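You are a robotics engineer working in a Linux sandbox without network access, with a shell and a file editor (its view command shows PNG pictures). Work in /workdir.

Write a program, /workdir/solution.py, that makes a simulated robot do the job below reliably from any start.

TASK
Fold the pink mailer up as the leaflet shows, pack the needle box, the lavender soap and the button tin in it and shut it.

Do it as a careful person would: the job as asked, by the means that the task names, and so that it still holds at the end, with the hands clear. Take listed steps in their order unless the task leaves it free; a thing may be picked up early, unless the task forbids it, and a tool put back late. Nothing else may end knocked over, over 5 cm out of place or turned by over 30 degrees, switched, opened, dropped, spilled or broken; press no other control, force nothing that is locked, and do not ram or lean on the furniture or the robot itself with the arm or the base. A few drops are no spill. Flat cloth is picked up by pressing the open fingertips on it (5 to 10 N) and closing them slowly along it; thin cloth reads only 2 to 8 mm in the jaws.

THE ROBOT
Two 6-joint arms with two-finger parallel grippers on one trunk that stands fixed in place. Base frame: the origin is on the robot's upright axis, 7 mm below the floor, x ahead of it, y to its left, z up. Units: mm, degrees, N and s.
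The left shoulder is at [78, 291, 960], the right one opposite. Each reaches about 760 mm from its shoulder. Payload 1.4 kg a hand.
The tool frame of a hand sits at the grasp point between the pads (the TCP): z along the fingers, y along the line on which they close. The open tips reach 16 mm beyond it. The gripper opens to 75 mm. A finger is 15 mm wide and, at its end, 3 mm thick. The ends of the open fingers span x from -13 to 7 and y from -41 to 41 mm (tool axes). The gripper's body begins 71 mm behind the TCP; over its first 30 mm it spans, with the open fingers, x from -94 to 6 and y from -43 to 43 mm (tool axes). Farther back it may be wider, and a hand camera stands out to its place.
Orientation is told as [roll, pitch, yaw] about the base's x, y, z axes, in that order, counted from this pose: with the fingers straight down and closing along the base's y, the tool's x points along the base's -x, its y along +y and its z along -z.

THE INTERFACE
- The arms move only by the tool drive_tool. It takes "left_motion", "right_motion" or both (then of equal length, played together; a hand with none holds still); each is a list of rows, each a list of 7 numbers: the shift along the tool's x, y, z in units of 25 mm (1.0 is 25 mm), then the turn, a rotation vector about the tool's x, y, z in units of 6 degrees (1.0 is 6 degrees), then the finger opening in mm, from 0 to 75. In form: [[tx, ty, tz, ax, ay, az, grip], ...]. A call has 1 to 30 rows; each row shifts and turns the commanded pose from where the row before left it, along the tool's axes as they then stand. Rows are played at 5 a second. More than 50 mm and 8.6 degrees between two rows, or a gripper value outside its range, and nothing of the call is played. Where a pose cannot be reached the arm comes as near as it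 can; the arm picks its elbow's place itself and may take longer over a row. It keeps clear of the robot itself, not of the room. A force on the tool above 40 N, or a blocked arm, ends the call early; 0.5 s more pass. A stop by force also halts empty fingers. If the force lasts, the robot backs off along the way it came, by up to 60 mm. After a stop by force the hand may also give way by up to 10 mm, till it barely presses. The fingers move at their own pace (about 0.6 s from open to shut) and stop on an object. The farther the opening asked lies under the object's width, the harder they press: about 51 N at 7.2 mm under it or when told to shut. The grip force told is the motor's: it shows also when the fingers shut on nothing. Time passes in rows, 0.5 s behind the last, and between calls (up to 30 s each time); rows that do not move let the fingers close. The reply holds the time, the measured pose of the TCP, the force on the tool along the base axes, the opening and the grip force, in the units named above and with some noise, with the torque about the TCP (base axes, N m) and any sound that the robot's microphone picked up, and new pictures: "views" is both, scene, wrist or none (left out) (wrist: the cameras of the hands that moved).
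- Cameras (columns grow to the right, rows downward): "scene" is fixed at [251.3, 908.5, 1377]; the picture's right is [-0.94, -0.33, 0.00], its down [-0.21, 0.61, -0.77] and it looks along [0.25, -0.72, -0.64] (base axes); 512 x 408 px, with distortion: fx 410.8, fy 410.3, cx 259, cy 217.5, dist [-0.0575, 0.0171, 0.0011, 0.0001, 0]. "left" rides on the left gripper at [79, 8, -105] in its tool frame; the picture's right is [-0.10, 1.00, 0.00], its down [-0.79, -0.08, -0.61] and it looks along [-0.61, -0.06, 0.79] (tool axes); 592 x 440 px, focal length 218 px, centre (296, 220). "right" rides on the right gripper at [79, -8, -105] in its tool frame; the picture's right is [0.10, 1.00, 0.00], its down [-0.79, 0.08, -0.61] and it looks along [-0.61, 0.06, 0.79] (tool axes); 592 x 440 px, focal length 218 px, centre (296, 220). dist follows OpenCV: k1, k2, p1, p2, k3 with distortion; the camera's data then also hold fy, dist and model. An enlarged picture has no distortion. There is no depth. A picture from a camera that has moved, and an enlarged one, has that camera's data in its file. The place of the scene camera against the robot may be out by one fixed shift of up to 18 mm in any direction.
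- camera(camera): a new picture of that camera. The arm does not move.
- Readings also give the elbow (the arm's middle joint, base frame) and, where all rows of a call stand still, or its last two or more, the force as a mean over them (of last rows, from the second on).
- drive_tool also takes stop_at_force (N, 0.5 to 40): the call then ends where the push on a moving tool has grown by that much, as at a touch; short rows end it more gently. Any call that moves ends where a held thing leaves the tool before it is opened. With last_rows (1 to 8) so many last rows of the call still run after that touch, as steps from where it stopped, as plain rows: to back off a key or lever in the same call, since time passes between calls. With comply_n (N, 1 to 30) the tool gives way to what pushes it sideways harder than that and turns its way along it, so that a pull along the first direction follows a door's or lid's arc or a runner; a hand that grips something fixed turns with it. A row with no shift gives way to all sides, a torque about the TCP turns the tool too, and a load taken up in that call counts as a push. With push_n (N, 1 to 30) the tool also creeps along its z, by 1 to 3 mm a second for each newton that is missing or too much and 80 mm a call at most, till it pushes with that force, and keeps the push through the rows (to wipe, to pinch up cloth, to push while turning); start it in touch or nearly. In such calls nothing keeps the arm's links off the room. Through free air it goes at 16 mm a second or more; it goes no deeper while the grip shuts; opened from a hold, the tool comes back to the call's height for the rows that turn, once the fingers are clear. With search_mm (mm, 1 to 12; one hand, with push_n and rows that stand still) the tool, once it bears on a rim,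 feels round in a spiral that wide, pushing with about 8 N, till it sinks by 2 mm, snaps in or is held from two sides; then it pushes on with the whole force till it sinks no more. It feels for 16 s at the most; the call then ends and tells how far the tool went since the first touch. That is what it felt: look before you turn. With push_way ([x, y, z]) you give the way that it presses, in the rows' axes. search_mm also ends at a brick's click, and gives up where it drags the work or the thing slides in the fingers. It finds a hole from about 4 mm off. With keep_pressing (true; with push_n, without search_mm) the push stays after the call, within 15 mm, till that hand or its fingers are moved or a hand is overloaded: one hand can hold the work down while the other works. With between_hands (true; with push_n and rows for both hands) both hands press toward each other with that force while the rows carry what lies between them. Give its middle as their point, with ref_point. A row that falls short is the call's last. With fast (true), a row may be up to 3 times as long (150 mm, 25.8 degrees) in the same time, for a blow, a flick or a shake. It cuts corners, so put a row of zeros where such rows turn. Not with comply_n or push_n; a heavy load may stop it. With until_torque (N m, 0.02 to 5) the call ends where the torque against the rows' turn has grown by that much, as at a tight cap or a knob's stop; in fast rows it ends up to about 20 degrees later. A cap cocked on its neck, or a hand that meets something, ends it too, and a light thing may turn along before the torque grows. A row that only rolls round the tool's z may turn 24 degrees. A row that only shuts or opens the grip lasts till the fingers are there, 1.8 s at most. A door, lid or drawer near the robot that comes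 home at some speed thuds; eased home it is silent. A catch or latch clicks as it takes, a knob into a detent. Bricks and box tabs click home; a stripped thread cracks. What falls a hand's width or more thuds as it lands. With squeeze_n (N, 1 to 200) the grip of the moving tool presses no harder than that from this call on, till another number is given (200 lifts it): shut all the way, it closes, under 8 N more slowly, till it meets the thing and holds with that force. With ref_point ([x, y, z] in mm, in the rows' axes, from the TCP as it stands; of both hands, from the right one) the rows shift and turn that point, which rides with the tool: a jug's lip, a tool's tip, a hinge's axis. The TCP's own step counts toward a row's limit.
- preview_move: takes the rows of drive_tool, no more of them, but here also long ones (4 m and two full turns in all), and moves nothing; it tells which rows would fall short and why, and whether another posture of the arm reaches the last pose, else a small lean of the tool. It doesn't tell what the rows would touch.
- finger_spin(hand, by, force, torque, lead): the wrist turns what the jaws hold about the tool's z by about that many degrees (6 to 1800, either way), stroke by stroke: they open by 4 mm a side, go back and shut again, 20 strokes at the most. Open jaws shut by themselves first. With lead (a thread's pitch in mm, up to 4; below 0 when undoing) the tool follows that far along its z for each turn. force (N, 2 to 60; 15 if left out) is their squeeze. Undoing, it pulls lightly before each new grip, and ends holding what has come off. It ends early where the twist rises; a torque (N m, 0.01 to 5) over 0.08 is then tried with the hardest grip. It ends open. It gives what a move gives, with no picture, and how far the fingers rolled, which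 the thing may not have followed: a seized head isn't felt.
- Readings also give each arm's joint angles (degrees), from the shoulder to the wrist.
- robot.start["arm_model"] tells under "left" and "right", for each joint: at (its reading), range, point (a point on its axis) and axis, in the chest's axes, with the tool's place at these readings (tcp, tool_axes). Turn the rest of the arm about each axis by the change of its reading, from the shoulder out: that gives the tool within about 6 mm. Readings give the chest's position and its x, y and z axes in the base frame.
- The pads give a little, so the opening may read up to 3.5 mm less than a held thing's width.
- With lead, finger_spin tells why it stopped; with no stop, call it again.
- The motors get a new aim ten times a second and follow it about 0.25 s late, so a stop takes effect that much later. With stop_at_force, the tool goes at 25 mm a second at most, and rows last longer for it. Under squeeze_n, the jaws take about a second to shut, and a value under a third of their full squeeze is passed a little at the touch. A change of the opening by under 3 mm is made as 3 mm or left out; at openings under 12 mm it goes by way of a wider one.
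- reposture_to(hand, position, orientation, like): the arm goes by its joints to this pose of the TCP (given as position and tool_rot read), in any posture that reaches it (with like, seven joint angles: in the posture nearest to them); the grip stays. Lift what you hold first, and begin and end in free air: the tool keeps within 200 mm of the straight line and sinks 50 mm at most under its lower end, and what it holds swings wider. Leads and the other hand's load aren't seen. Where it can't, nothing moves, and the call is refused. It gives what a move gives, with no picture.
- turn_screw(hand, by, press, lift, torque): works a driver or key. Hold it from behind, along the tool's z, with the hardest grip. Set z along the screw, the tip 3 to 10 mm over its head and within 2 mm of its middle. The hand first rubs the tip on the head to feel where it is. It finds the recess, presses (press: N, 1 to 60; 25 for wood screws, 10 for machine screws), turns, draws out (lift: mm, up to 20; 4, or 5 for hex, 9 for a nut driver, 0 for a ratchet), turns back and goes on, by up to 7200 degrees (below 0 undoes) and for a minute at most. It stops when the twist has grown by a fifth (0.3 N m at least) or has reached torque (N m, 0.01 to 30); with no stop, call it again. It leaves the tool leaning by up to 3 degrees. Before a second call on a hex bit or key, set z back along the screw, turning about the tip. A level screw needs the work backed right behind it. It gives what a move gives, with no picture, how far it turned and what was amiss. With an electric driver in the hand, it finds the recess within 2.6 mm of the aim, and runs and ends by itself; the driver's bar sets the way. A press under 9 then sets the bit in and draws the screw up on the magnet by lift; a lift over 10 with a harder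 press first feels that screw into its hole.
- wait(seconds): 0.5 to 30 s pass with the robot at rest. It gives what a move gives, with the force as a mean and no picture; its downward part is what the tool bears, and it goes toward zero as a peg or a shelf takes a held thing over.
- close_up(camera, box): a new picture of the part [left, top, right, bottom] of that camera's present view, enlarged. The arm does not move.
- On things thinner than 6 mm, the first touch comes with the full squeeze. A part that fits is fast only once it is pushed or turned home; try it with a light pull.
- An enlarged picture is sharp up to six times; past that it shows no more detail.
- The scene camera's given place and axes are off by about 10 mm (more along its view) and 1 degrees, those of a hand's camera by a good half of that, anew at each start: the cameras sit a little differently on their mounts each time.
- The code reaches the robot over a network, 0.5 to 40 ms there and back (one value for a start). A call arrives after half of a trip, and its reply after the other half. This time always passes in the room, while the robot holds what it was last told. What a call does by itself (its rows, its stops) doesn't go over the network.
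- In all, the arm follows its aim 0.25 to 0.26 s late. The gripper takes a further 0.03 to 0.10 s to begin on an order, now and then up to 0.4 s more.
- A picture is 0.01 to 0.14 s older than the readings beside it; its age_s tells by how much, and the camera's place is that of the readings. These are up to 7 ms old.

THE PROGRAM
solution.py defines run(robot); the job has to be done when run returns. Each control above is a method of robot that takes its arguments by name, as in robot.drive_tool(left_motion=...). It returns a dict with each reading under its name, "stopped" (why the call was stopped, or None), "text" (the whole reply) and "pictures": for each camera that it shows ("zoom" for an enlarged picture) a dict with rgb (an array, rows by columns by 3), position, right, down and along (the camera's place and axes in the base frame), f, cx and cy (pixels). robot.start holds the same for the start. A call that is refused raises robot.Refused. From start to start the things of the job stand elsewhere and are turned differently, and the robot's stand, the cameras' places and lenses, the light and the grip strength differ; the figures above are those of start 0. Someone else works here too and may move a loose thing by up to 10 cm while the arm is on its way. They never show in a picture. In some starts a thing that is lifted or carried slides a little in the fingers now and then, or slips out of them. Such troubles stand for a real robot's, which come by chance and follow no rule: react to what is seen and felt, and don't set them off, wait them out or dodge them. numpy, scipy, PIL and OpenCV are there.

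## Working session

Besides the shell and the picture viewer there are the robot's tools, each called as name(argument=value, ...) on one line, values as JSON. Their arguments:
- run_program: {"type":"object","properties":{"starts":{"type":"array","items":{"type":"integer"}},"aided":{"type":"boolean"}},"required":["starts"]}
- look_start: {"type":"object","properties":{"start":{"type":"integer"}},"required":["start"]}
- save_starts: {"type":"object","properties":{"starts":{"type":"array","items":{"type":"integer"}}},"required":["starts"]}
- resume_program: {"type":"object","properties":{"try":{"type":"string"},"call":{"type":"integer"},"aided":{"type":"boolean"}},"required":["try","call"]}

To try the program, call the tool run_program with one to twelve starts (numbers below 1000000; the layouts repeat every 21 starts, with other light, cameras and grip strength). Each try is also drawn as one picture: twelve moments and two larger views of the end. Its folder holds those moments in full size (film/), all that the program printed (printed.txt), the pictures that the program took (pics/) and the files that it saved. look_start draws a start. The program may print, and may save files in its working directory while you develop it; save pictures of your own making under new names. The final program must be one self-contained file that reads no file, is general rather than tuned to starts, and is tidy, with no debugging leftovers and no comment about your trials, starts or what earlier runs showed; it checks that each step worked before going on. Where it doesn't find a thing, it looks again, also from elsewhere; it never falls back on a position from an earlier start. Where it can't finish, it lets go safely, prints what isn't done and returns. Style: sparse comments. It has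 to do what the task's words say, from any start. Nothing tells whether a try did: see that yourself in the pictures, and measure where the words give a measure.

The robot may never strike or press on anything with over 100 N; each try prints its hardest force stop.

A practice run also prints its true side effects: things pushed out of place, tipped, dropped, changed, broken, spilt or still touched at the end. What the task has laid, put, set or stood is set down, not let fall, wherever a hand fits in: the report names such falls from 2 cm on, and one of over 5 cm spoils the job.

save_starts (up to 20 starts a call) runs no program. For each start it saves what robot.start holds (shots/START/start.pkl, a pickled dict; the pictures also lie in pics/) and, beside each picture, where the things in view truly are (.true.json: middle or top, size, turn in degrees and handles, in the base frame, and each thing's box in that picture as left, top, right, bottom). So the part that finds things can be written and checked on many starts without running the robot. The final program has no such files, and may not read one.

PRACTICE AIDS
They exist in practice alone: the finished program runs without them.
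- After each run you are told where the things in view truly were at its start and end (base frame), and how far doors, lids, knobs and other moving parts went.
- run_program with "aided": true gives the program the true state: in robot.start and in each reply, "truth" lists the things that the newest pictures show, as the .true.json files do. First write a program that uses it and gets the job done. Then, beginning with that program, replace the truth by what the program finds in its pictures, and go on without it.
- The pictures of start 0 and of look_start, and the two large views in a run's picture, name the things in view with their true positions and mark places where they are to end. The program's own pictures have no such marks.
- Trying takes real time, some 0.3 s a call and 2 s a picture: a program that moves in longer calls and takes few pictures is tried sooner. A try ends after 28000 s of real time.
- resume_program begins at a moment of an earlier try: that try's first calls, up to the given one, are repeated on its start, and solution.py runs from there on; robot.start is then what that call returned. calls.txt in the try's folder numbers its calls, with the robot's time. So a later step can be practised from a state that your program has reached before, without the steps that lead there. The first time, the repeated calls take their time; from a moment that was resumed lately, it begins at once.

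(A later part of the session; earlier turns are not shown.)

View /workdir/v/a.png

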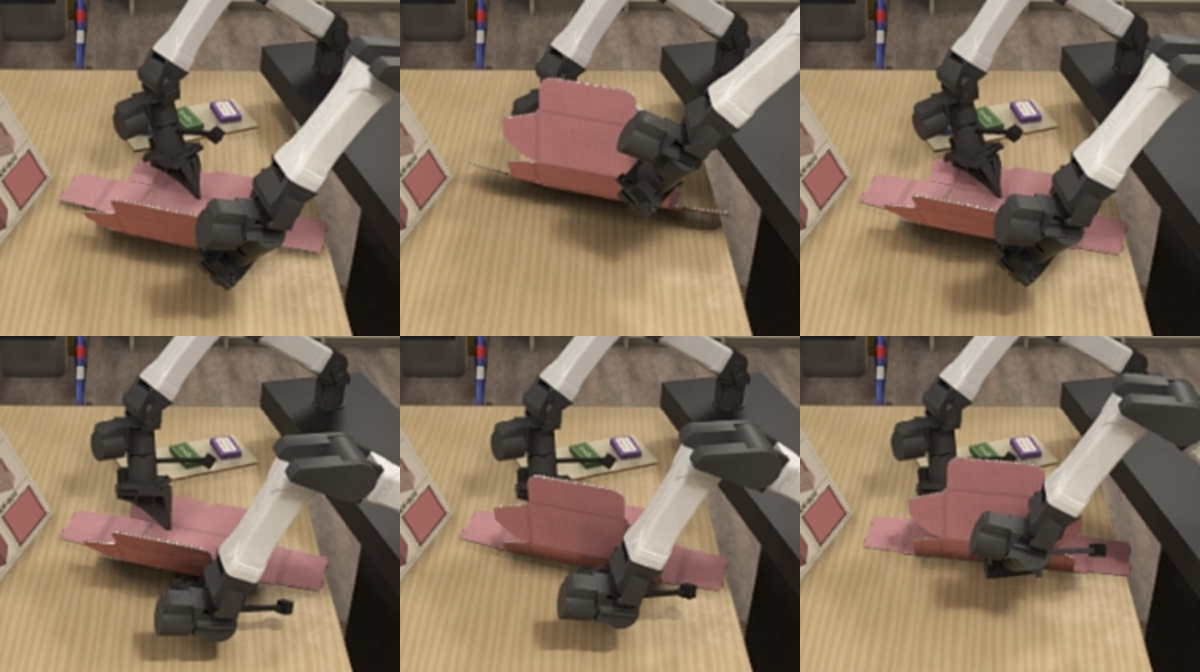

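```bash
cd /workdir
python3 - <<'EOF'
s=open('src/70_job.py').read()
a=s.index('    def raise_back');b=s.index('    def fold_front')
s=s[:a]+'''    def raise_back(self):
        shapes = [self.mailer.folded({'back': angle}) for angle in angles(self.mailer['back'], 90)]
        self.shove([shoving(shapes, edge, 1.6, step=20, reach=34) for edge in lid_edges()],
                   pins(self.mailer, [(u, -15) for u in (0, 50, -50)], 18))

    def fold_back(self):
        shapes = [self.mailer.folded({'back': angle}) for angle in angles(self.mailer['back'], 160)]
        self.shove([shoving(shapes, edge, 1.6, step=20, reach=34) for edge in lid_edges()],
                   pins(self.mailer, [(s * u, v) for u, v in ((160, -10), (195, 0), (225, 0)) for s in (-1, 1)], 25))

    def open_lid(self):
        folds = [*np.linspace((self.mailer['back'], self.mailer['lid']), (112, -70), 4), (112, -70), (92, -35)]
        shapes = [self.mailer.folded(dict(back=back, lid=lid)) for back, lid in folds]
        _, arm, path = self.prepare([leading(shapes, (('wing', s), (s * 108, 203), (s * 0.6, 0.8))) for s in (-1, 1)],
                                    pins(self.mailer, [(u, -15) for u in (0, 50, -50)], 20))
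        path[-4]['rows'] = 14
        self.approach(arm, path[0])
        self.guide(arm, path[1:], squeeze_n=40)

'''+s[b:]
open('src/70_job.py','w').write(s)
s=open('src/20_arm.py').read()
a=s.index('        give = chain');b=s.index('    def joints_for')
s=s[:a]+'''        levers = torques(self.side, self.q, way)
        return self.push @ way + (self.aim[0] - self.tip) @ way / max(1000 * levers @ (levers / STIFFNESS), 4)

'''+s[b:]
open('src/20_arm.py','w').write(s)
EOF
cat > /tmp/t2.py <<'EOF'
exec(open('/workdir/exp/feas.py').read())
for pose in ((438,-28,-31),(400,100,-30),(400,150,0),(380,200,-20),(400,100,-60),(410,150,-90)):
    print(pose)
    cost_of('raise_back',pose,dict(front=16,lid=18))
    cost_of('fold_back',pose,dict(front=16,back=38,lid=20))
    cost_of('open_lid',pose,dict(front=16,back=88,lid=22),verbose=pose[1]<0)
EOF
./build.sh exp/e28.py; time python3 /tmp/t2.py
```

```text
(438, -28, -31)
   plan [1, '-', '-', '-'] 5 (0, 'left', True)
   plan [1, 6, 3, 66] 8 (0, 'left', True)
   plan [2, '-', '-', '-'] 7 (0, 'left', True)
      [  0.  -15.    1.4] z [-0.2  0.3 -0.9] x [-0.8  0.5  0.3] [23. 48. 95. 28. 18. 85.] -1
      [-139.8   23.1  172. ] z [ 0.7  0.2 -0.7] x [-0.7  0.2 -0.7] [-56.  -4. 132.  13.  31.  -5.] 40
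      [-108.   34.  142.] z [ 0.7  0.2 -0.7] x [-0.7  0.2 -0.7] [-51.   5. 131.   3.  28.  -1.] -1
      [-108.   34.  142.] z [ 0.7  0.2 -0.7] x [-0.7  0.2 -0.7] [-51.   5. 131.   3.  28.  -1.] 0
      [-108.    52.2  146. ] z [ 0.7 -0.  -0.7] x [-0.7 -0.  -0.7] [-36.  -1. 134.   2.   2.  -6.] -1
      [-108.    70.1  137.3] z [ 0.7 -0.3 -0.6] x [-0.7 -0.3 -0.6] [-21.   3. 137.  -5. -25. -11.] -1
      [-108.    83.4  116.9] z [ 0.7 -0.5 -0.5] x [-0.7 -0.5 -0.5] [ -9.  17. 137. -18. -49. -20.] -1
      [-108.    83.4  116.9] z [ 0.7 -0.5 -0.5] x [-0.7 -0.5 -0.5] [ -9.  17. 137. -18. -49. -20.] -1
      [-108.    93.8  134.6] z [ 0.7 -0.4 -0.6] x [-0.7 -0.4 -0.6] [-13.   7. 135.  -5. -36. -10.] -1
      [-108.    93.8  134.6] z [ 0.7 -0.4 -0.6] x [-0.7 -0.4 -0.6] [-13.   7. 135.  -5. -36. -10.] 40
      [-139.8  111.2  161.4] z [ 0.7 -0.4 -0.6] x [-0.7 -0.4 -0.6] [ -7.  -1. 136.   5. -40.  -5.] -1
(400, 100, -30)
   plan [1, '-', '-', '-'] 7 (0, 'left', True)
   plan [1, 35, 53, '-'] 30 (0, 'left', True)
   plan ['-', '-', '-', '-'] 90 ()
(400, 150, 0)
   plan [2, '-', 35, '-'] 7 (0, 'left', True)
   plan [2, 14, 25, '-'] 90 ()
   plan ['-', '-', '-', '-'] 90 ()
(380, 200, -20)
   plan [1, '-', 51, '-'] 7 (0, 'left', True)
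   plan [2, '-', 28, '-'] 90 ()
   plan ['-', '-', '-', '-'] 90 ()
(400, 100, -60)
   plan [1, '-', '-', '-'] 6 (0, 'left', True)
   plan [1, '-', 38, 16] 7 (0, 'left', True)
   plan [5, '-', '-', '-'] 11 (0, 'left', True)
(410, 150, -90)
   plan [33, '-', '-', 29] 34 (1, 'right', True)
   plan [1, '-', 28, 1] 5 (1, 'right', True)
   plan ['-', '-', '-', 24] 29 (1, 'right', True)
real	0m29.420s
user	0m39.370s
sys	0m0.296s
```

```bash
cd /workdir && cat > exp/e28.py <<'EOF'
def run(robot):
    rig,H,m=resume(robot,'040_start9/start_front')
    step(H,'raise_back',dry={'back':38})
    step(H,'fold_back',dry={'back':90,'lid':22})
    step(H,'open_lid',dry={'back':90,'lid':-35})
    step(H,'fold_front',dry={'front':92})
EOF
./build.sh exp/e28.py && python3 exp/dry.py
```

```text
   plan [1, '-', '-', '-'] 5 (0, 'left', True)
16 raise_back 
== state raise_back call 74
   plan [1, 7, 3, 58] 46 (0, 'left', True)
34 fold_back 
== state fold_back call 92
   plan [4, '-', '-', '-'] 10 (0, 'left', True)
51 open_lid 
== state open_lid call 109
   plan [3, 2, 3, 2] 4 (1, 'right', True)
71 fold_front 
== state fold_front call 129
dry ok, sim time 108
```

resume_program(try="040_start9", call=58, aided=true)

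```text
start 9: the program ran to its end; ended at 289 s after 105 calls; force stops 0; side effects: swap box is still touched; picture: runs/052_start9/film.png
truly, at the start (base frame, mm): pink mailer middle [438.0, -27.0, 732.0], turned -31.0 degrees; needle box middle [362.0, -337.0, 746.0], turned 101.0 degrees; pink mailer inside top [440.0, -24.0, 733.0], turned -31.0 degrees; lavender soap middle [268.0, -349.0, 747.0], turned 92.0 degrees; button tin middle [457.0, -325.0, 747.0], turned 97.0 degrees; narrow cream board middle [362.0, -337.0, 734.0], turned 97.0 degrees; pink mailer left front ear middle [287.0, -43.0, 732.0], turned to -0.0 degrees (shut 90.0, open 0.0); pink mailer left wall top middle [288.0, 64.0, 732.0], turned to 0.0 degrees (shut 90.0, open 0.0); pink mailer left outer wall middle [322.0, 43.0, 732.0], turned to -0.0 degrees (shut 90.0, open 0.0); pink mailer left inner wall middle [255.0, 84.0, 732.0], turned to 0.0 degrees (shut 90.0, open 0.0); pink mailer front wall middle [389.0, -107.0, 732.0], turned to 0.0 degrees (shut 90.0, open 0.0); pink mailer left back ear middle [383.0, 113.0, 732.0], turned to 0.0 degrees (shut 90.0, open 0.0); pink mailer right front ear middle [493.0, -168.0, 732.0], turned to -0.0 degrees (shut 90.0, open 0.0); pink mailer back wall middle [486.0, 52.0, 732.0], turned to -0.0 degrees (shut 90.0, open 0.0); pink mailer left lid wing middle [436.0, 189.0, 732.0], turned to 0.0 degrees (shut 90.0, open 0.0); pink mailer right outer wall middle [553.0, -98.0, 732.0], turned to -0.0 degrees (shut 90.0, open 0.0)
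truly, at the end (base frame, mm): pink mailer middle [471.0, 3.0, 732.0], turned -8.0 degrees; needle box middle [362.0, -337.0, 746.0], turned 101.0 degrees; pink mailer inside top [472.0, 7.0, 733.0], turned -8.0 degrees; button tin middle [457.0, -325.0, 747.0], turned 97.0 degrees; pink mailer front wall middle [460.0, -84.0, 751.0], turned to 31.6 degrees (shut 90.0, open 0.0); pink mailer left outer wall middle [337.0, 20.0, 732.0], turned to 0.1 degrees (shut 90.0, open 0.0); pink mailer left back ear middle [363.0, 100.0, 756.0], turned to 0.0 degrees (shut 90.0, open 0.0); pink mailer back wall middle [482.0, 85.0, 757.0], turned to 43.0 degrees (shut 90.0, open 0.0); pink mailer left wall top middle [298.0, 26.0, 732.0], turned to -0.3 degrees (shut 90.0, open 0.0); pink mailer left front ear middle [341.0, -67.0, 750.0], turned to 0.0 degrees (shut 90.0, open 0.0); pink mailer left inner wall middle [259.0, 31.0, 732.0], turned to 0.3 degrees (shut 90.0, open 0.0); pink mailer right front ear middle [579.0, -99.0, 750.0], turned to 0.0 degrees (shut 90.0, open 0.0); pink mailer left lid wing middle [379.0, 178.0, 797.0], turned to 1.2 degrees (shut 90.0, open 0.0); pink mailer lid middle [493.0, 164.0, 796.0], turned to -27.4 degrees (shut 90.0, open 0.0); pink mailer right outer wall middle [605.0, -15.0, 732.0], turned to -0.0 degrees (shut 90.0, open 0.0); pink mailer right back ear middle [601.0, 68.0, 756.0], turned to 0.0 degrees (shut 90.0, open 0.0)
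truly, parts that move: pink mailer left front ear turns from 90 (shut) to 0 (open) degrees: -0 at the start, -0 to -0 on the way, 0 at the end; pink mailer left wall top turns from 90 (shut) to 0 (open) degrees: 0 at the start, -0.3 to 0 on the way, -0.3 at the end; pink mailer left outer wall turns from 90 (shut) to 0 (open) degrees: -0 at the start, -0 to 0.7 on the way, 0.1 at the end; pink mailer left inner wall turns from 90 (shut) to 0 (open) degrees: 0 at the start, 0 to 0.3 on the way, 0.3 at the end; pink mailer front wall turns from 90 (shut) to 0 (open) degrees: 0 at the start, 0 to 66.8 on the way, 31.6 at the end; pink mailer left back ear turns from 90 (shut) to 0 (open) degrees: 0 at the start, 0 to 0 on the way, 0 at the end; pink mailer right front ear turns from 90 (shut) to 0 (open) degrees: -0 at the start, -0 to -0 on the way, 0 at the end; pink mailer back wall turns from 90 (shut) to 0 (open) degrees: -0 at the start, -1.4 to 101.8 on the way, 43 at the end
   plan [1, '-', '-', '-'] 5 (0, 'left', True)
63 g1.00 l -96,219,-0 e -1,1,0 F 1,5,-2  [438, -28, 732] y-31 front=16 lid=19
65 g0.99 l -93,204,38 e -1,1,1 F 2,5,-4  back=7 lid=31 w-=2
67 g1.09 l -92,179,73 e -3,-1,-3 F 2,5,-3  back=16 lid=41 w-=4
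69 g1.24 l -89,149,106 e -1,2,-2 F 2,6,-2  back=31 lid=43
71 g1.19 l -89,111,128 e -0,-1,-0 F 3,4,-1  back=49
73 g0.97 l -90,71,138 e -2,-3,0 F 3,4,0  back=66
75 g0.70 l -92,34,135 e -3,-2,-3 F 3,4,0  back=83 lid=39
77 g0.43 l -91,35,135 e -3,-2,-3 F 2,3,-1  
23 raise_back back=40 lid=21 w-=1
== state raise_back call 81
   plan [1, 4, 3, 54] 59 (1, 'right', True)
90 g1.00 r 101,199,124 e -3,0,-0 F 5,10,-2  back=38
92 g0.98 r 109,158,154 e 8,0,3 F -6,-6,1  
94 g0.42 r 97,102,159 e 2,-6,-0 F 2,3,-0  
96 g0.36 r 90,50,145 e 1,-1,-2 F 6,7,0  
98 g0.30 r 84,-6,114 e -5,1,-9 F -0,-8,-0  
100 g0.30 r 88,-48,98 e -1,-6,-1 F 1,6,0  
102 g0.30 r 86,-74,61 e -2,-7,-3 F 1,6,-2  
104 g0.30 r 83,-85,20 e -6,-5,-5 F -0,1,2  
106 g0.30 r 84,-82,20 e -4,-2,-4 F -1,0,2  
52 fold_back 
== state fold_back call 110
   plan [3, '-', '-', '-'] 5 (0, 'left', True)
115 g1.00 l -109,151,106 e -1,-1,-2 F -5,-1,2 w40.0 
117 g1.00 l -105,153,107 e 3,1,-1 F -4,-3,1 w2.3 
119 g1.00 l -106,144,116 e 2,11,-8 F 6,5,-4 w2.3 back=48 lid=10
121 g1.00 l -105,137,122 e 3,28,-6 F -0,9,2 w2.3 back=57 lid=-2 w-=4
123 g1.00 l -105,98,122 e 3,15,4 F -6,5,7 w2.3 back=99 lid=-55 w-=1
125 g1.00 l -105,95,121 e 3,12,3 F -5,5,6 w2.3 back=102 lid=-58
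127 g1.00 l -104,99,134 e 4,6,-0 F -2,1,-2 w2.3 back=87 lid=-29
129 g1.00 l -106,97,134 e 2,4,-0 F -0,1,-4 w40.4 back=78 lid=-24
131 g1.00 l -136,111,162 e 1,-0,-2 F 3,-0,-0 w40.3 back=45
76 open_lid 
== state open_lid call 134
   plan [3, 2, 3, 2] 4 (1, 'right', True)
141 g1.00 r 51,-121,7 e 1,-0,-0 F -0,-2,-3  front=19 lid=-27
143 g0.74 r 53,-104,35 e 3,7,7 F 0,-2,-6  [438, -27, 732] y-31 front=43
145 g0.74 r 55,-96,44 e 5,1,-0 F 1,-2,-6  [439, -27, 733] y-30 t1 front=49
147 g0.80 r 60,-81,52 e 10,-1,-3 F 1,-2,-6  [450, -20, 733] y-24 t2 front=51
149 g0.91 r 60,-63,54 e 10,-2,-5 F -1,-6,-0  [459, -12, 732] y-18 front=58
151 g0.90 r 64,-42,58 e 14,0,0 F -1,-7,3  [466, -5, 732] y-12 front=67
153 g0.91 r 59,-33,40 e 9,-6,-9 F 0,-8,1  [468, -2, 732] y-10 front=65
155 g0.74 r 56,-25,22 e 6,-12,-15 F -1,-6,2  [471, 2, 732] y-8 front=58
157 g0.30 r 52,-18,6 e 2,-15,-18 F -0,-6,3  
159 g0.30 r 53,-16,7 e 3,-12,-16 F -1,-5,1  [471, 3, 732] y-8 front=60
105 fold_front front=32 back=43
== state fold_front call 163
```

```bash
cd /workdir
python3 - <<'EOF'
s=open('src/70_job.py').read()
a=s.index('    def raise_back');b=s.index('    def fold_ear')
s=s[:a]+'''    def fold_front(self):
        shapes = [self.mailer.folded({'front': angle}) for angle in angles(self.mailer['front'], 158)]
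        self.shove([shoving(shapes[:-3], ('front', (u, -129.3), (0, -1)), 4) + poking(shapes[-4:], 'front', (u, -114), 4)[2:]
                    for u in (-28, 28)], pins(self.mailer, [(u, 26) for u in (0, 30, -30)], 27))

    def raise_back(self):
        shapes = [self.mailer.folded({'back': angle, 'front': 70}) for angle in angles(self.mailer['back'], 92)]
        self.shove([shoving(shapes, edge, 1.6, step=20, reach=34) for edge in lid_edges()],
                   pins(shapes[-2], [(u, -18) for u in (0, 50, -50)], 18, later=()))

    def fold_back(self):
        """Take the lid by a wing and press the back wall right down with it, which also bends the lid aside."""
        folds = [*np.linspace((self.mailer['back'], self.mailer['lid']), (118, -42), 4),
                 (138, -55), (158, -68), (158, -68), (120, -45)]
        shapes = [self.mailer.folded(dict(back=back, lid=lid, front=70)) for back, lid in folds]
        strokes = [leading(shapes, (('wing', s), (s * 108, 203), (s * 0.6, 0.8))) for s in (-1, 1)]
        for points in strokes:
            for point, shape, force in zip(points[2:], shapes, (0, 3, 3, 4, 5, 6, 6)):
                point['push'] = force * shape.on('back', 0, 0)[1][:, 2]
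            for point in points[6:]:
                point['alone'] = True
            points[8]['rows'] = 14
        _, arm, path = self.prepare(strokes, pins(shapes[0], [(u, -18) for u in (0, 50, -50)], 20))
        self.approach(arm, path[0])
        self.guide(arm, path[1:6], squeeze_n=40)
        self.mailer = path[5]['shape']
        self.park(self.holder)
        self.guide(arm, path[6:])

'''+s[b:]
open('src/70_job.py','w').write(s)
s=open('src/45_plan.py').read()
s=s.replace("self.hindrance(arm, q[batch], grip, point, others)","self.hindrance(arm, q[batch], grip, point, () if 'alone' in point else others)")
s=s.replace("    for point in path:\n        for q in point['q']","    for point in (point for point in path if 'alone' not in point):\n        for q in point['q']")
open('src/45_plan.py','w').write(s)
s=open('src/60_work.py').read()
s=s.replace("[point['shape'] for point in points[::-2]]","[point['shape'] for point in points if 'alone' not in point][::-2]").replace("for point in path[::-2]]","for point in path[::-2] if 'alone' not in point]")
open('src/60_work.py','w').write(s)
EOF
cat >> exp/feas.py <<'EOF'
import io,contextlib,multiprocessing
def _one(a):
    o=io.StringIO()
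    with contextlib.redirect_stdout(o): cost_of(a[0],a[1],a[2],*a[3])
    t=o.getvalue().split(']')[1].split();return '  - ' if int(t[0])>=90 else f"{t[0]:>3}{t[2][1]}"
def fmap(step,folds,*args,xs=(360,400,440),ys=(0,80,160,240),yaws=(0,-20,-40,-60,-80,-100)):
    print(step,args,'columns yaw',yaws,'blocks x',xs)
    with multiprocessing.get_context('fork').Pool(2) as P:
        for y in ys: print(f'y{y:4}',' |'.join(''.join(P.map(_one,[(step,(x,y,w),folds,args) for w in yaws],1)) for x in xs),flush=True)
EOF
cat > /tmp/t2.py <<'EOF'
exec(open('/workdir/exp/feas.py').read())
cost_of('fold_back',(438,-28,-31),dict(front=90,back=42,lid=21),verbose=True,why=True)
fmap('fold_back',dict(front=90,back=42,lid=21))
EOF
./build.sh exp/e28.py; export OMP_NUM_THREADS=1 OPENBLAS_NUM_THREADS=1; time python3 /tmp/t2.py
```

```text
   0 left [0, 0, 1, 1, 1, 2, 21, 99, 99, 99, 99, 99] [0, 0, 0, 0, 0, 0, 3, 2, 2, 0, 0, 0]
   0 right [99, 99, 99, 99, 99, 99, 99, 99, 99, 99, 99, 99] [99, 99, 99, 99, 99, 99, 1, 1, 1, 99, 99, 99]
   1 left [99, 99, 99, 99, 99, 99, 99, 99, 99, 99, 99, 99] [99, 99, 99, 99, 99, 99, 99, 99, 99, 99, 99, 99]
   1 right [99, 99, 99, 99, 99, 99, 99, 99, 99, 99, 99, 99] [99, 99, 99, 99, 99, 99, 99, 99, 99, 99, 99, 99]
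   plan ['-', '-', '-', '-'] 90 ()
fold_back () columns yaw (0, -20, -40, -60, -80, -100) blocks x (360, 400, 440)
y   0   -   -   -   -  14l 14r |  -   -   -  11l 27l 27r |  -   -  31l 14l 51l 51r
y  80   -   -   -   -   -  11r |  -   -   -  12l  -  17r |  -   -   -  12l  -  28r
y 160   -   -   -   -   -  11r |  -   -   -  14l  -  17r |  -   -   -  20l  -  28r
y 240   -   -   -   -   -  18r |  -   -   -   -   -  26r |  -   -   -   -   -  37r
real	0m5.213s
user	0m7.388s
sys	0m0.179s
```

```bash
cd /workdir && cat > /tmp/t2.py <<'EOF'
exec(open('/workdir/exp/feas.py').read())
A=dict(yaws=(15,0,-15,-30,-45,-60))
fmap('start_lid',{},**A);fmap('start_front',dict(lid=16),**A);fmap('fold_front',dict(lid=18,front=16),**A);fmap('raise_back',dict(lid=18,front=90),**A)
B=dict(yaws=(-60,-75,-90,-105,-120,-135))
fmap('fold_back',dict(front=90,back=42,lid=21),**B)
W=dict(front=88,back=88,lid=-35)
for w in('back','front'):
  for s in(-1,1): fmap('fold_ear',W,w,s,**B)
W.update({(w+' ear',s):80 for w in('back','front') for s in(-1,1)})
for s in(-1,1): fmap('start_side',W,s,**B)
for s in(-1,1): fmap('roll_side',{**W,('inner',s):28},s,**B)
EOF
export OMP_NUM_THREADS=1 OPENBLAS_NUM_THREADS=1; time python3 /tmp/t2.py
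```

```text
start_lid () columns yaw (15, 0, -15, -30, -45, -60) blocks x (360, 400, 440)
y   0   8l  8l  8l  9l 12l 33l |  8l  8l  9l 10l 19l  -  |  9l  9l 10l 14l 41l  - 
y  80   8l  9l  9l 10l 13l 34l |  9l  9l 10l 11l 21l  -  |  9l 10l 11l 16l 42l  - 
y 160  10l 11l 12l 13l 15l 24l | 12l 12l 13l 15l 31l  -  | 13l 14l 16l 25l  -   - 
y 240  16l 17l 18l 19l 23l  -  | 17l 18l 20l 25l 42l  -  | 18l 20l 24l 45l  -   - 
start_front () columns yaw (15, 0, -15, -30, -45, -60) blocks x (360, 400, 440)
y   0  17l 10l  2l  1l  1l  1l | 13l  4l  2l  1l  1l  2l |  6l  3l  2l  1l  1l  2l
y  80   8l 10l  2l  1l  1l  2l |  6l  3l  2l  1l  2l  2l |  7l  3l  2l  2l  2l  3l
y 160  16l 11l  2l  2l  2l  3l | 16l  2l  2l  2l  2l  3l |  8l  2l  2l  2l  2l  4l
y 240  26l  3l  2l  2l  3l  4l | 16l  3l  2l  2l  3l  9l |  5l  3l  3l  3l  4l 15l
fold_front () columns yaw (15, 0, -15, -30, -45, -60) blocks x (360, 400, 440)
y   0   5r  5r  5r  5r  6r  7r |  6r  5r  5r  5r  6r  7r |  6r  5r  5r  6r  6r  9r
y  80   4r  4r  4r  5r  6r  7r |  5r  4r  4r  5r  5r 12r |  5r  5r  5r  5r  6r 16r
y 160   4r  4r  4r  4r  5r  8r |  4r  4r  4r  5r  5r  9r |  5r  5r  5r  5r  6r 13r
y 240   4r  4r  4r  5r  5r  6r |  5r  4r  4r  5r  5r  8r |  5r  5r  5r  5r  6r  9r
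raise_back () columns yaw (15, 0, -15, -30, -45, -60) blocks x (360, 400, 440)
y   0  18l 16l  3l  3l  4l  3l | 12l  5l  3l  3l  4l  5l |  7l  4l  3l  3l  4l  6l
y  80  10l  8l  4l  4l  6l  3l | 17l  6l  3l  4l  6l  4l |  9l  4l  3l  4l  5l  5l
y 160   7l 12l  4l  5l  5l  4l |  8l  5l  4l  6l  6l  5l | 10l  5l  5l  6l  7l  6l
y 240  14l  9l  7l  7l  7l  7l | 19l  8l  8l  7l  8l 13l | 12l 13l 26l 88l 28l 18l
fold_back () columns yaw (-60, -75, -90, -105, -120, -135) blocks x (360, 400, 440)
y   0   -  10l  -  10r  -   -  | 11l 18l  -  18r 11r  -  | 14l 29l  -  29r 13r 14r
y  80   -  12l 25r 11r  -   -  | 12l 37l 70r 11r 13r  -  | 12l  -   -  18r 16r 13r
y 160   -   -  27r 11r  -   -  | 14l  -  45r 17r 12r  -  | 20l  -  66r 23r 13r  9r
y 240   -   -  28r 13r  -   -  |  -   -  43r 16r  9r  -  |  -   -   -  23r  9r  6r
fold_ear ('back', -1) columns yaw (-60, -75, -90, -105, -120, -135) blocks x (360, 400, 440)
y   0   7l  5l  5l  7l 26l 72l |  5l  5l  6l 12l 40l  -  |  5l  5l  8l 28l 71l  - 
y  80   5l  5l  5l 11l 27l 68l |  5l  5l  7l 24l 46l  -  |  5l  5l  8l 27l  -   - 
y 160   5l  5l  7l 19l 32l 72l |  6l  6l 11l 27l 63l  -  |  7l  8l 17l 34l  -   - 
y 240   7l  8l 13l 29l 50l 88l |  9l 10l 27l 38l 81l  -  | 12l 15l 30l 71l  -   - 
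fold_ear ('back', 1) columns yaw (-60, -75, -90, -105, -120, -135) blocks x (360, 400, 440)
y   0  26r  7r  5r  5r  7r 41r | 40r 12r  6r  5r  5r 10r | 71r 28r  8r  5r  5r  7r
y  80  28r  7r  5r  5r 12r 40r | 55r 15r  5r  5r  5r 15r | 62r 28r  9r  5r  5r  7r
y 160  29r  9r  5r  4r 11r 21r | 54r 17r  5r  5r  5r 14r |  -  26r 10r  5r  5r  8r
y 240  46r 11r  5r  4r 11r 19r |  -  25r  6r  4r  4r 10r |  -  33r 10r  5r  4r  8r
fold_ear ('front', -1) columns yaw (-60, -75, -90, -105, -120, -135) blocks x (360, 400, 440)
y   0  81l 33l  6l  3l  3l  4l | 15l 10l  5l  3l  3l  3l |  7l 10l  5l  3l  3l  4l
y  80   -  29l  4l  3l  4l  5l | 27l 10l  4l  3l  4l  5l |  9l  6l  4l  3l  4l  5l
y 160   -  28l  4l  3l  4l  5l | 28l  7l  4l  4l  5l  5l | 12l  5l  5l  5l  5l  7l
y 240  82l 17l  5l  5l  5l  6l | 28l  8l  6l  6l  6l  7l | 14l  8l  7l  7l  7l 11l
fold_ear ('front', 1) columns yaw (-60, -75, -90, -105, -120, -135) blocks x (360, 400, 440)
y   0   3r  3r  6r 33r 81r  -  |  3r  3r  5r 10r 15r 24r |  3r  3r  5r 10r  7r  7r
y  80   3r  4r 10r 39r  -   -  |  3r  4r  6r  8r 15r 25r |  3r  4r  5r  6r  7r  7r
y 160   3r  5r  8r 39r  -   -  |  3r  4r  6r  7r 17r 51r |  3r  4r  6r  6r  7r  7r
y 240   4r  7r  7r 38r  -   -  |  4r  5r  6r  7r 17r 69r |  4r  4r  5r  6r  7r 16r
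start_side (-1,) columns yaw (-60, -75, -90, -105, -120, -135) blocks x (360, 400, 440)
y   0  61l 10l  9l  9l 10l 12l | 26l  9l  9l 10l 11l 21l | 11l 10l 10l 10l 15l 37l
y  80  61l 10l  9l 10l 11l 12l | 25l  9l 10l 10l 12l 18l | 11l 10l 10l 12l 18l 39l
y 160  62l 12l 12l 13l 14l 15l | 28l 12l 12l 13l 15l 25l | 15l 13l 14l 15l 21l 43l
y 240  75l 19l 16l 16l 17l 20l |  -  45l 47l 26l 28l 50l |  -   -  52l 55l 65l  - 
start_side (1,) columns yaw (-60, -75, -90, -105, -120, -135) blocks x (360, 400, 440)
y   0  10r  9r  9r 10r 61r  -  | 11r 10r  9r  9r 26r  -  | 15r 10r 10r 10r 11r 28r
y  80   9r  9r  9r 11r 61r  -  | 11r  9r  9r 10r 26r  -  | 19r 11r 10r 10r 12r 46r
y 160  11r  9r  9r 12r 60r  -  | 18r 10r 10r 11r 27r  -  | 26r 13r 10r 11r 12r 40r
y 240  24r 10r 10r 12r 61r  -  | 33r 18r 11r 11r 28r  -  | 43r 25r 14r 12r 12r 28r
roll_side (-1,) columns yaw (-60, -75, -90, -105, -120, -135) blocks x (360, 400, 440)
y   0   -  56l  8l  7l  7l 18l | 45l  8l  7l  7l  8l 12l | 10l  7l  7l  7l  9l 19l
y  80   -  52l  8l  7l  9l 18l | 45l  8l  7l  7l  9l 16l | 10l  7l  7l  8l 11l 21l
y 160   -  35l  7l  8l 11l 19l | 46l  8l  8l  9l 12l 24l | 12l  9l  8l  9l 14l 30l
y 240   -  19l  9l 12l 22l 37l | 45l  9l  9l 13l 21l 40l | 12l 10l 10l 13l 25l 43l
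roll_side (1,) columns yaw (-60, -75, -90, -105, -120, -135) blocks x (360, 400, 440)
y   0   7r  7r  8r 56r  -   -  |  8r  7r  7r  8r 45r  -  |  9r  7r  7r  7r 10r 69r
y  80   7r  8r  8r 52r  -   -  |  8r  7r  7r  7r 45r  -  |  9r  7r  7r  7r 10r 70r
y 160   7r  7r  6r 51r  -   -  |  8r  7r  6r  7r 45r  -  | 10r  7r  7r  7r 10r 70r
y 240   8r  7r  7r 49r  -   -  | 11r  9r  7r  9r  -   -  | 17r 12r 10r 14r  -   - 
real	5m1.501s
user	9m20.392s
sys	0m3.138s
```

```bash
cd /workdir
python3 - <<'EOF'
s=open('src/70_job.py').read()
a=s.index('    def fold_ear');b=s.index('    def start_side')
s=s[:a]+'''    def fold_ear(self, wall, side):
        ear, v = (wall + ' ear', side), 1 if wall == 'back' else -1
        shapes = [self.mailer.folded({ear: angle}) for angle in angles(self.mailer[ear], 140, 25)]
        points = poking(shapes, ear, (side * 127, v * 84), 1.7)
        for point in points[2:]:
            inward = self.mailer.way(0, -v)
            point['push'] += max(0.2 - point['push'] @ inward, 0) * inward
        self.shove([points], pins(self.mailer, [(-side * u, 0) for u in (40, 65, 15)], 20), 3)

'''+s[b:]
open('src/70_job.py','w').write(s)
s=open('exp/dbg.py').read()
s=s.replace("def _note(H,arm,tag):\n","def _note(H,arm,tag):\n    if getattr(H,'quiet',0): return\n").replace("def step(H,f,*a,dry={}):\n    name=f+''.join(str(x)[0] for x in a);","def step(H,f,*a,dry={},quiet=0):\n    H.quiet=quiet;name=f+''.join(str(x)[0] for x in a);")
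s=s.replace("peek(H,name);keep(H,name)","peek(H,name);keep(H,name,0)").replace("def keep(H,name): save_state(H.rig,name,","def keep(H,name,say=1): save_state(H.rig,name,say,").replace("def save_state(rig,name,**more):","def save_state(rig,name,say=1,**more):").replace(";print('== state',name,'call',n)",";say and print('== state',name,'call',n)").replace("print(S.n,tag,S.true())","print('==',S.n+getattr(H.rig,'n0',0),tag,S.true())")
open('exp/dbg.py','w').write(s)
EOF
cat > exp/e28.py <<'EOF'
def run(robot):
    rig,H,m=resume(robot,'040_start9/start_front')
    step(H,'fold_front',dry={'front':92})
    step(H,'raise_back',dry={'back':42},quiet=1)
    step(H,'tow',405,40,-108)
    if DRY: H.mailer=H.mailer.moved(405,40,-106)
    step(H,'fold_back',dry={'back':90,'lid':-35})
EOF
./build.sh exp/e28.py && python3 exp/dry.py
```

```text
   plan [3, 2, 3, 2] 6 (1, 'right', True)
== 79 fold_front 
   plan [1, '-', '-', '-'] 3 (0, 'left', True)
== 97 raise_back 
== 107 tow44- 
   plan ['-', '-', '-', 8] 14 (1, 'right', True)
== 127 fold_back 
dry ok, sim time 116
```

resume_program(try="040_start9", call=58, aided=true)

```text
start 9: the program ran to its end; ended at 288 s after 90 calls; force stops 0; side effects: none; picture: runs/053_start9/film.png
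truly, at the start (base frame, mm): pink mailer middle [438.0, -27.0, 732.0], turned -31.0 degrees; needle box middle [362.0, -337.0, 746.0], turned 101.0 degrees; pink mailer inside top [440.0, -24.0, 733.0], turned -31.0 degrees; lavender soap middle [268.0, -349.0, 747.0], turned 92.0 degrees; button tin middle [457.0, -325.0, 747.0], turned 97.0 degrees; narrow cream board middle [362.0, -337.0, 734.0], turned 97.0 degrees; pink mailer left front ear middle [287.0, -43.0, 732.0], turned to -0.0 degrees (shut 90.0, open 0.0); pink mailer left wall top middle [288.0, 64.0, 732.0], turned to 0.0 degrees (shut 90.0, open 0.0); pink mailer left outer wall middle [322.0, 43.0, 732.0], turned to -0.0 degrees (shut 90.0, open 0.0); pink mailer left inner wall middle [255.0, 84.0, 732.0], turned to 0.0 degrees (shut 90.0, open 0.0); pink mailer front wall middle [389.0, -107.0, 732.0], turned to 0.0 degrees (shut 90.0, open 0.0); pink mailer left back ear middle [383.0, 113.0, 732.0], turned to 0.0 degrees (shut 90.0, open 0.0); pink mailer right front ear middle [493.0, -168.0, 732.0], turned to -0.0 degrees (shut 90.0, open 0.0); pink mailer back wall middle [486.0, 52.0, 732.0], turned to -0.0 degrees (shut 90.0, open 0.0); pink mailer left lid wing middle [436.0, 189.0, 732.0], turned to 0.0 degrees (shut 90.0, open 0.0); pink mailer right outer wall middle [553.0, -98.0, 732.0], turned to -0.0 degrees (shut 90.0, open 0.0)
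truly, at the end (base frame, mm): pink mailer middle [320.0, 71.0, 732.0], turned -109.0 degrees; needle box middle [362.0, -337.0, 746.0], turned 101.0 degrees; pink mailer inside top [323.0, 70.0, 733.0], turned -109.0 degrees; lavender soap middle [268.0, -349.0, 747.0], turned 92.0 degrees; button tin middle [457.0, -325.0, 747.0], turned 97.0 degrees; pink mailer right lid wing middle [403.0, -78.0, 834.0], turned to -0.7 degrees (shut 90.0, open 0.0); pink mailer tuck flap middle [465.0, 22.0, 918.0], turned to -1.3 degrees (shut 90.0, open 0.0); pink mailer right back ear middle [359.0, -69.0, 756.0], turned to 0.0 degrees (shut 90.0, open 0.0); pink mailer lid middle [439.0, 31.0, 834.0], turned to 29.3 degrees (shut 90.0, open 0.0); pink mailer back wall middle [398.0, 44.0, 757.0], turned to 43.1 degrees (shut 90.0, open 0.0); pink mailer right outer wall middle [276.0, -57.0, 732.0], turned to 0.1 degrees (shut 90.0, open 0.0); pink mailer right wall top middle [264.0, -95.0, 732.0], turned to -0.1 degrees (shut 90.0, open 0.0); pink mailer right inner wall middle [251.0, -132.0, 732.0], turned to -0.0 degrees (shut 90.0, open 0.0); pink mailer right front ear middle [213.0, -19.0, 763.0], turned to -13.1 degrees (shut 90.0, open 0.0); pink mailer left lid wing middle [475.0, 139.0, 834.0], turned to 1.3 degrees (shut 90.0, open 0.0); narrow cream board middle [362.0, -337.0, 734.0], turned 97.0 degrees
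truly, parts that move: pink mailer left front ear turns from 90 (shut) to 0 (open) degrees: -0 at the start, -33.6 to -0 on the way, -13.6 at the end; pink mailer left wall top turns from 90 (shut) to 0 (open) degrees: 0 at the start, 0 to 0 on the way, -0 at the end; pink mailer left outer wall turns from 90 (shut) to 0 (open) degrees: -0 at the start, -0 to 0.3 on the way, 0.3 at the end; pink mailer left inner wall turns from 90 (shut) to 0 (open) degrees: 0 at the start, 0 to 0 on the way, -0 at the end; pink mailer front wall turns from 90 (shut) to 0 (open) degrees: 0 at the start, 0 to 148.7 on the way, 72.2 at the end; pink mailer left back ear turns from 90 (shut) to 0 (open) degrees: 0 at the start, 0 to 0 on the way, 0 at the end; pink mailer right front ear turns from 90 (shut) to 0 (open) degrees: -0 at the start, -33.6 to -0 on the way, -13.1 at the end; pink mailer back wall turns from 90 (shut) to 0 (open) degrees: -0 at the start, -1.4 to 104.7 on the way, 43.1 at the end
   plan [3, 2, 3, 2] 6 (1, 'right', True)
67 g1.00 r 29,-118,9 e 1,-0,0 F 0,-1,-5  [438, -28, 732] y-31 front=19 lid=18
69 g0.85 r 30,-105,33 e 2,4,4 F 2,-1,-7  front=41
71 g0.89 r 30,-96,42 e 2,-0,-2 F -1,-3,-6  front=52
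73 g0.88 r 30,-79,53 e 2,1,-2 F -1,-4,-6  front=73
75 g0.83 r 29,-60,59 e 1,1,-1 F -1,-6,1  front=92
77 g0.78 r 28,-41,55 e 0,1,-3 F -1,-6,4  front=110
79 g0.73 r 29,-26,48 e 1,1,-1 F -1,-6,3  front=125
81 g0.80 r 29,-15,38 e 1,-2,0 F -2,-9,8  front=138 fe-=-5 fe+=-5
83 g1.14 r 29,-10,31 e 1,-6,7 F -2,-14,14  front=146 fe-=-22 fe+=-22
85 g1.37 r 29,-9,29 e 1,-4,5 F -1,-12,11  front=149 fe-=-34 fe+=-34
== 89 fold_front front=93 fe-=-14 fe+=-14
   plan [1, '-', '-', '-'] 3 (0, 'left', True)
== 106 raise_back [437, -32, 732] y-26 front=76 back=39 lid=21
== 117 tow44- [395, 46, 732] y-105 front=73
   plan ['-', '-', '-', 8] 14 (1, 'right', True)
123 g1.00 r 108,151,105 e 0,-2,-2 F -2,9,-1 w40.0 
125 g1.00 r 108,153,105 e -0,-0,-2 F -1,9,1 w2.3 
127 g1.08 r 108,121,128 e -0,1,-4 F -1,7,-2 w2.3 back=60 lid=5
129 g1.32 r 107,89,140 e -1,9,-2 F -1,8,-1 w2.3 back=78 lid=-4
131 g1.48 r 106,48,140 e -2,8,4 F -0,8,5 w2.3 back=105 lid=-25
135 g0.79 r 112,-8,122 e 4,-19,0 F 1,4,6 w2.3 [275, 78, 733] y-107 t1 back=48 lid=28 w+=-2
137 g0.80 r 110,-8,100 e 2,3,-1 F -1,5,3 w2.3 [272, 78, 734] y-106 t1 back=24 lid=65 w+=0
139 g0.80 r 110,-8,100 e 2,3,-1 F -2,6,2 w2.3 
141 g0.80 r 108,48,134 e -0,9,-1 F 2,-5,-0 w2.3 [328, 72, 738] y-108 t6 back=41 lid=29 w+=-2
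143 g0.80 r 108,42,133 e 0,3,-1 F 1,-5,-0 w40.3 [320, 71, 732] y-109 back=43 w+=-1
145 g0.80 r 141,48,162 e -1,2,-0 F -1,-1,-2 w40.3 
== 148 fold_back
```

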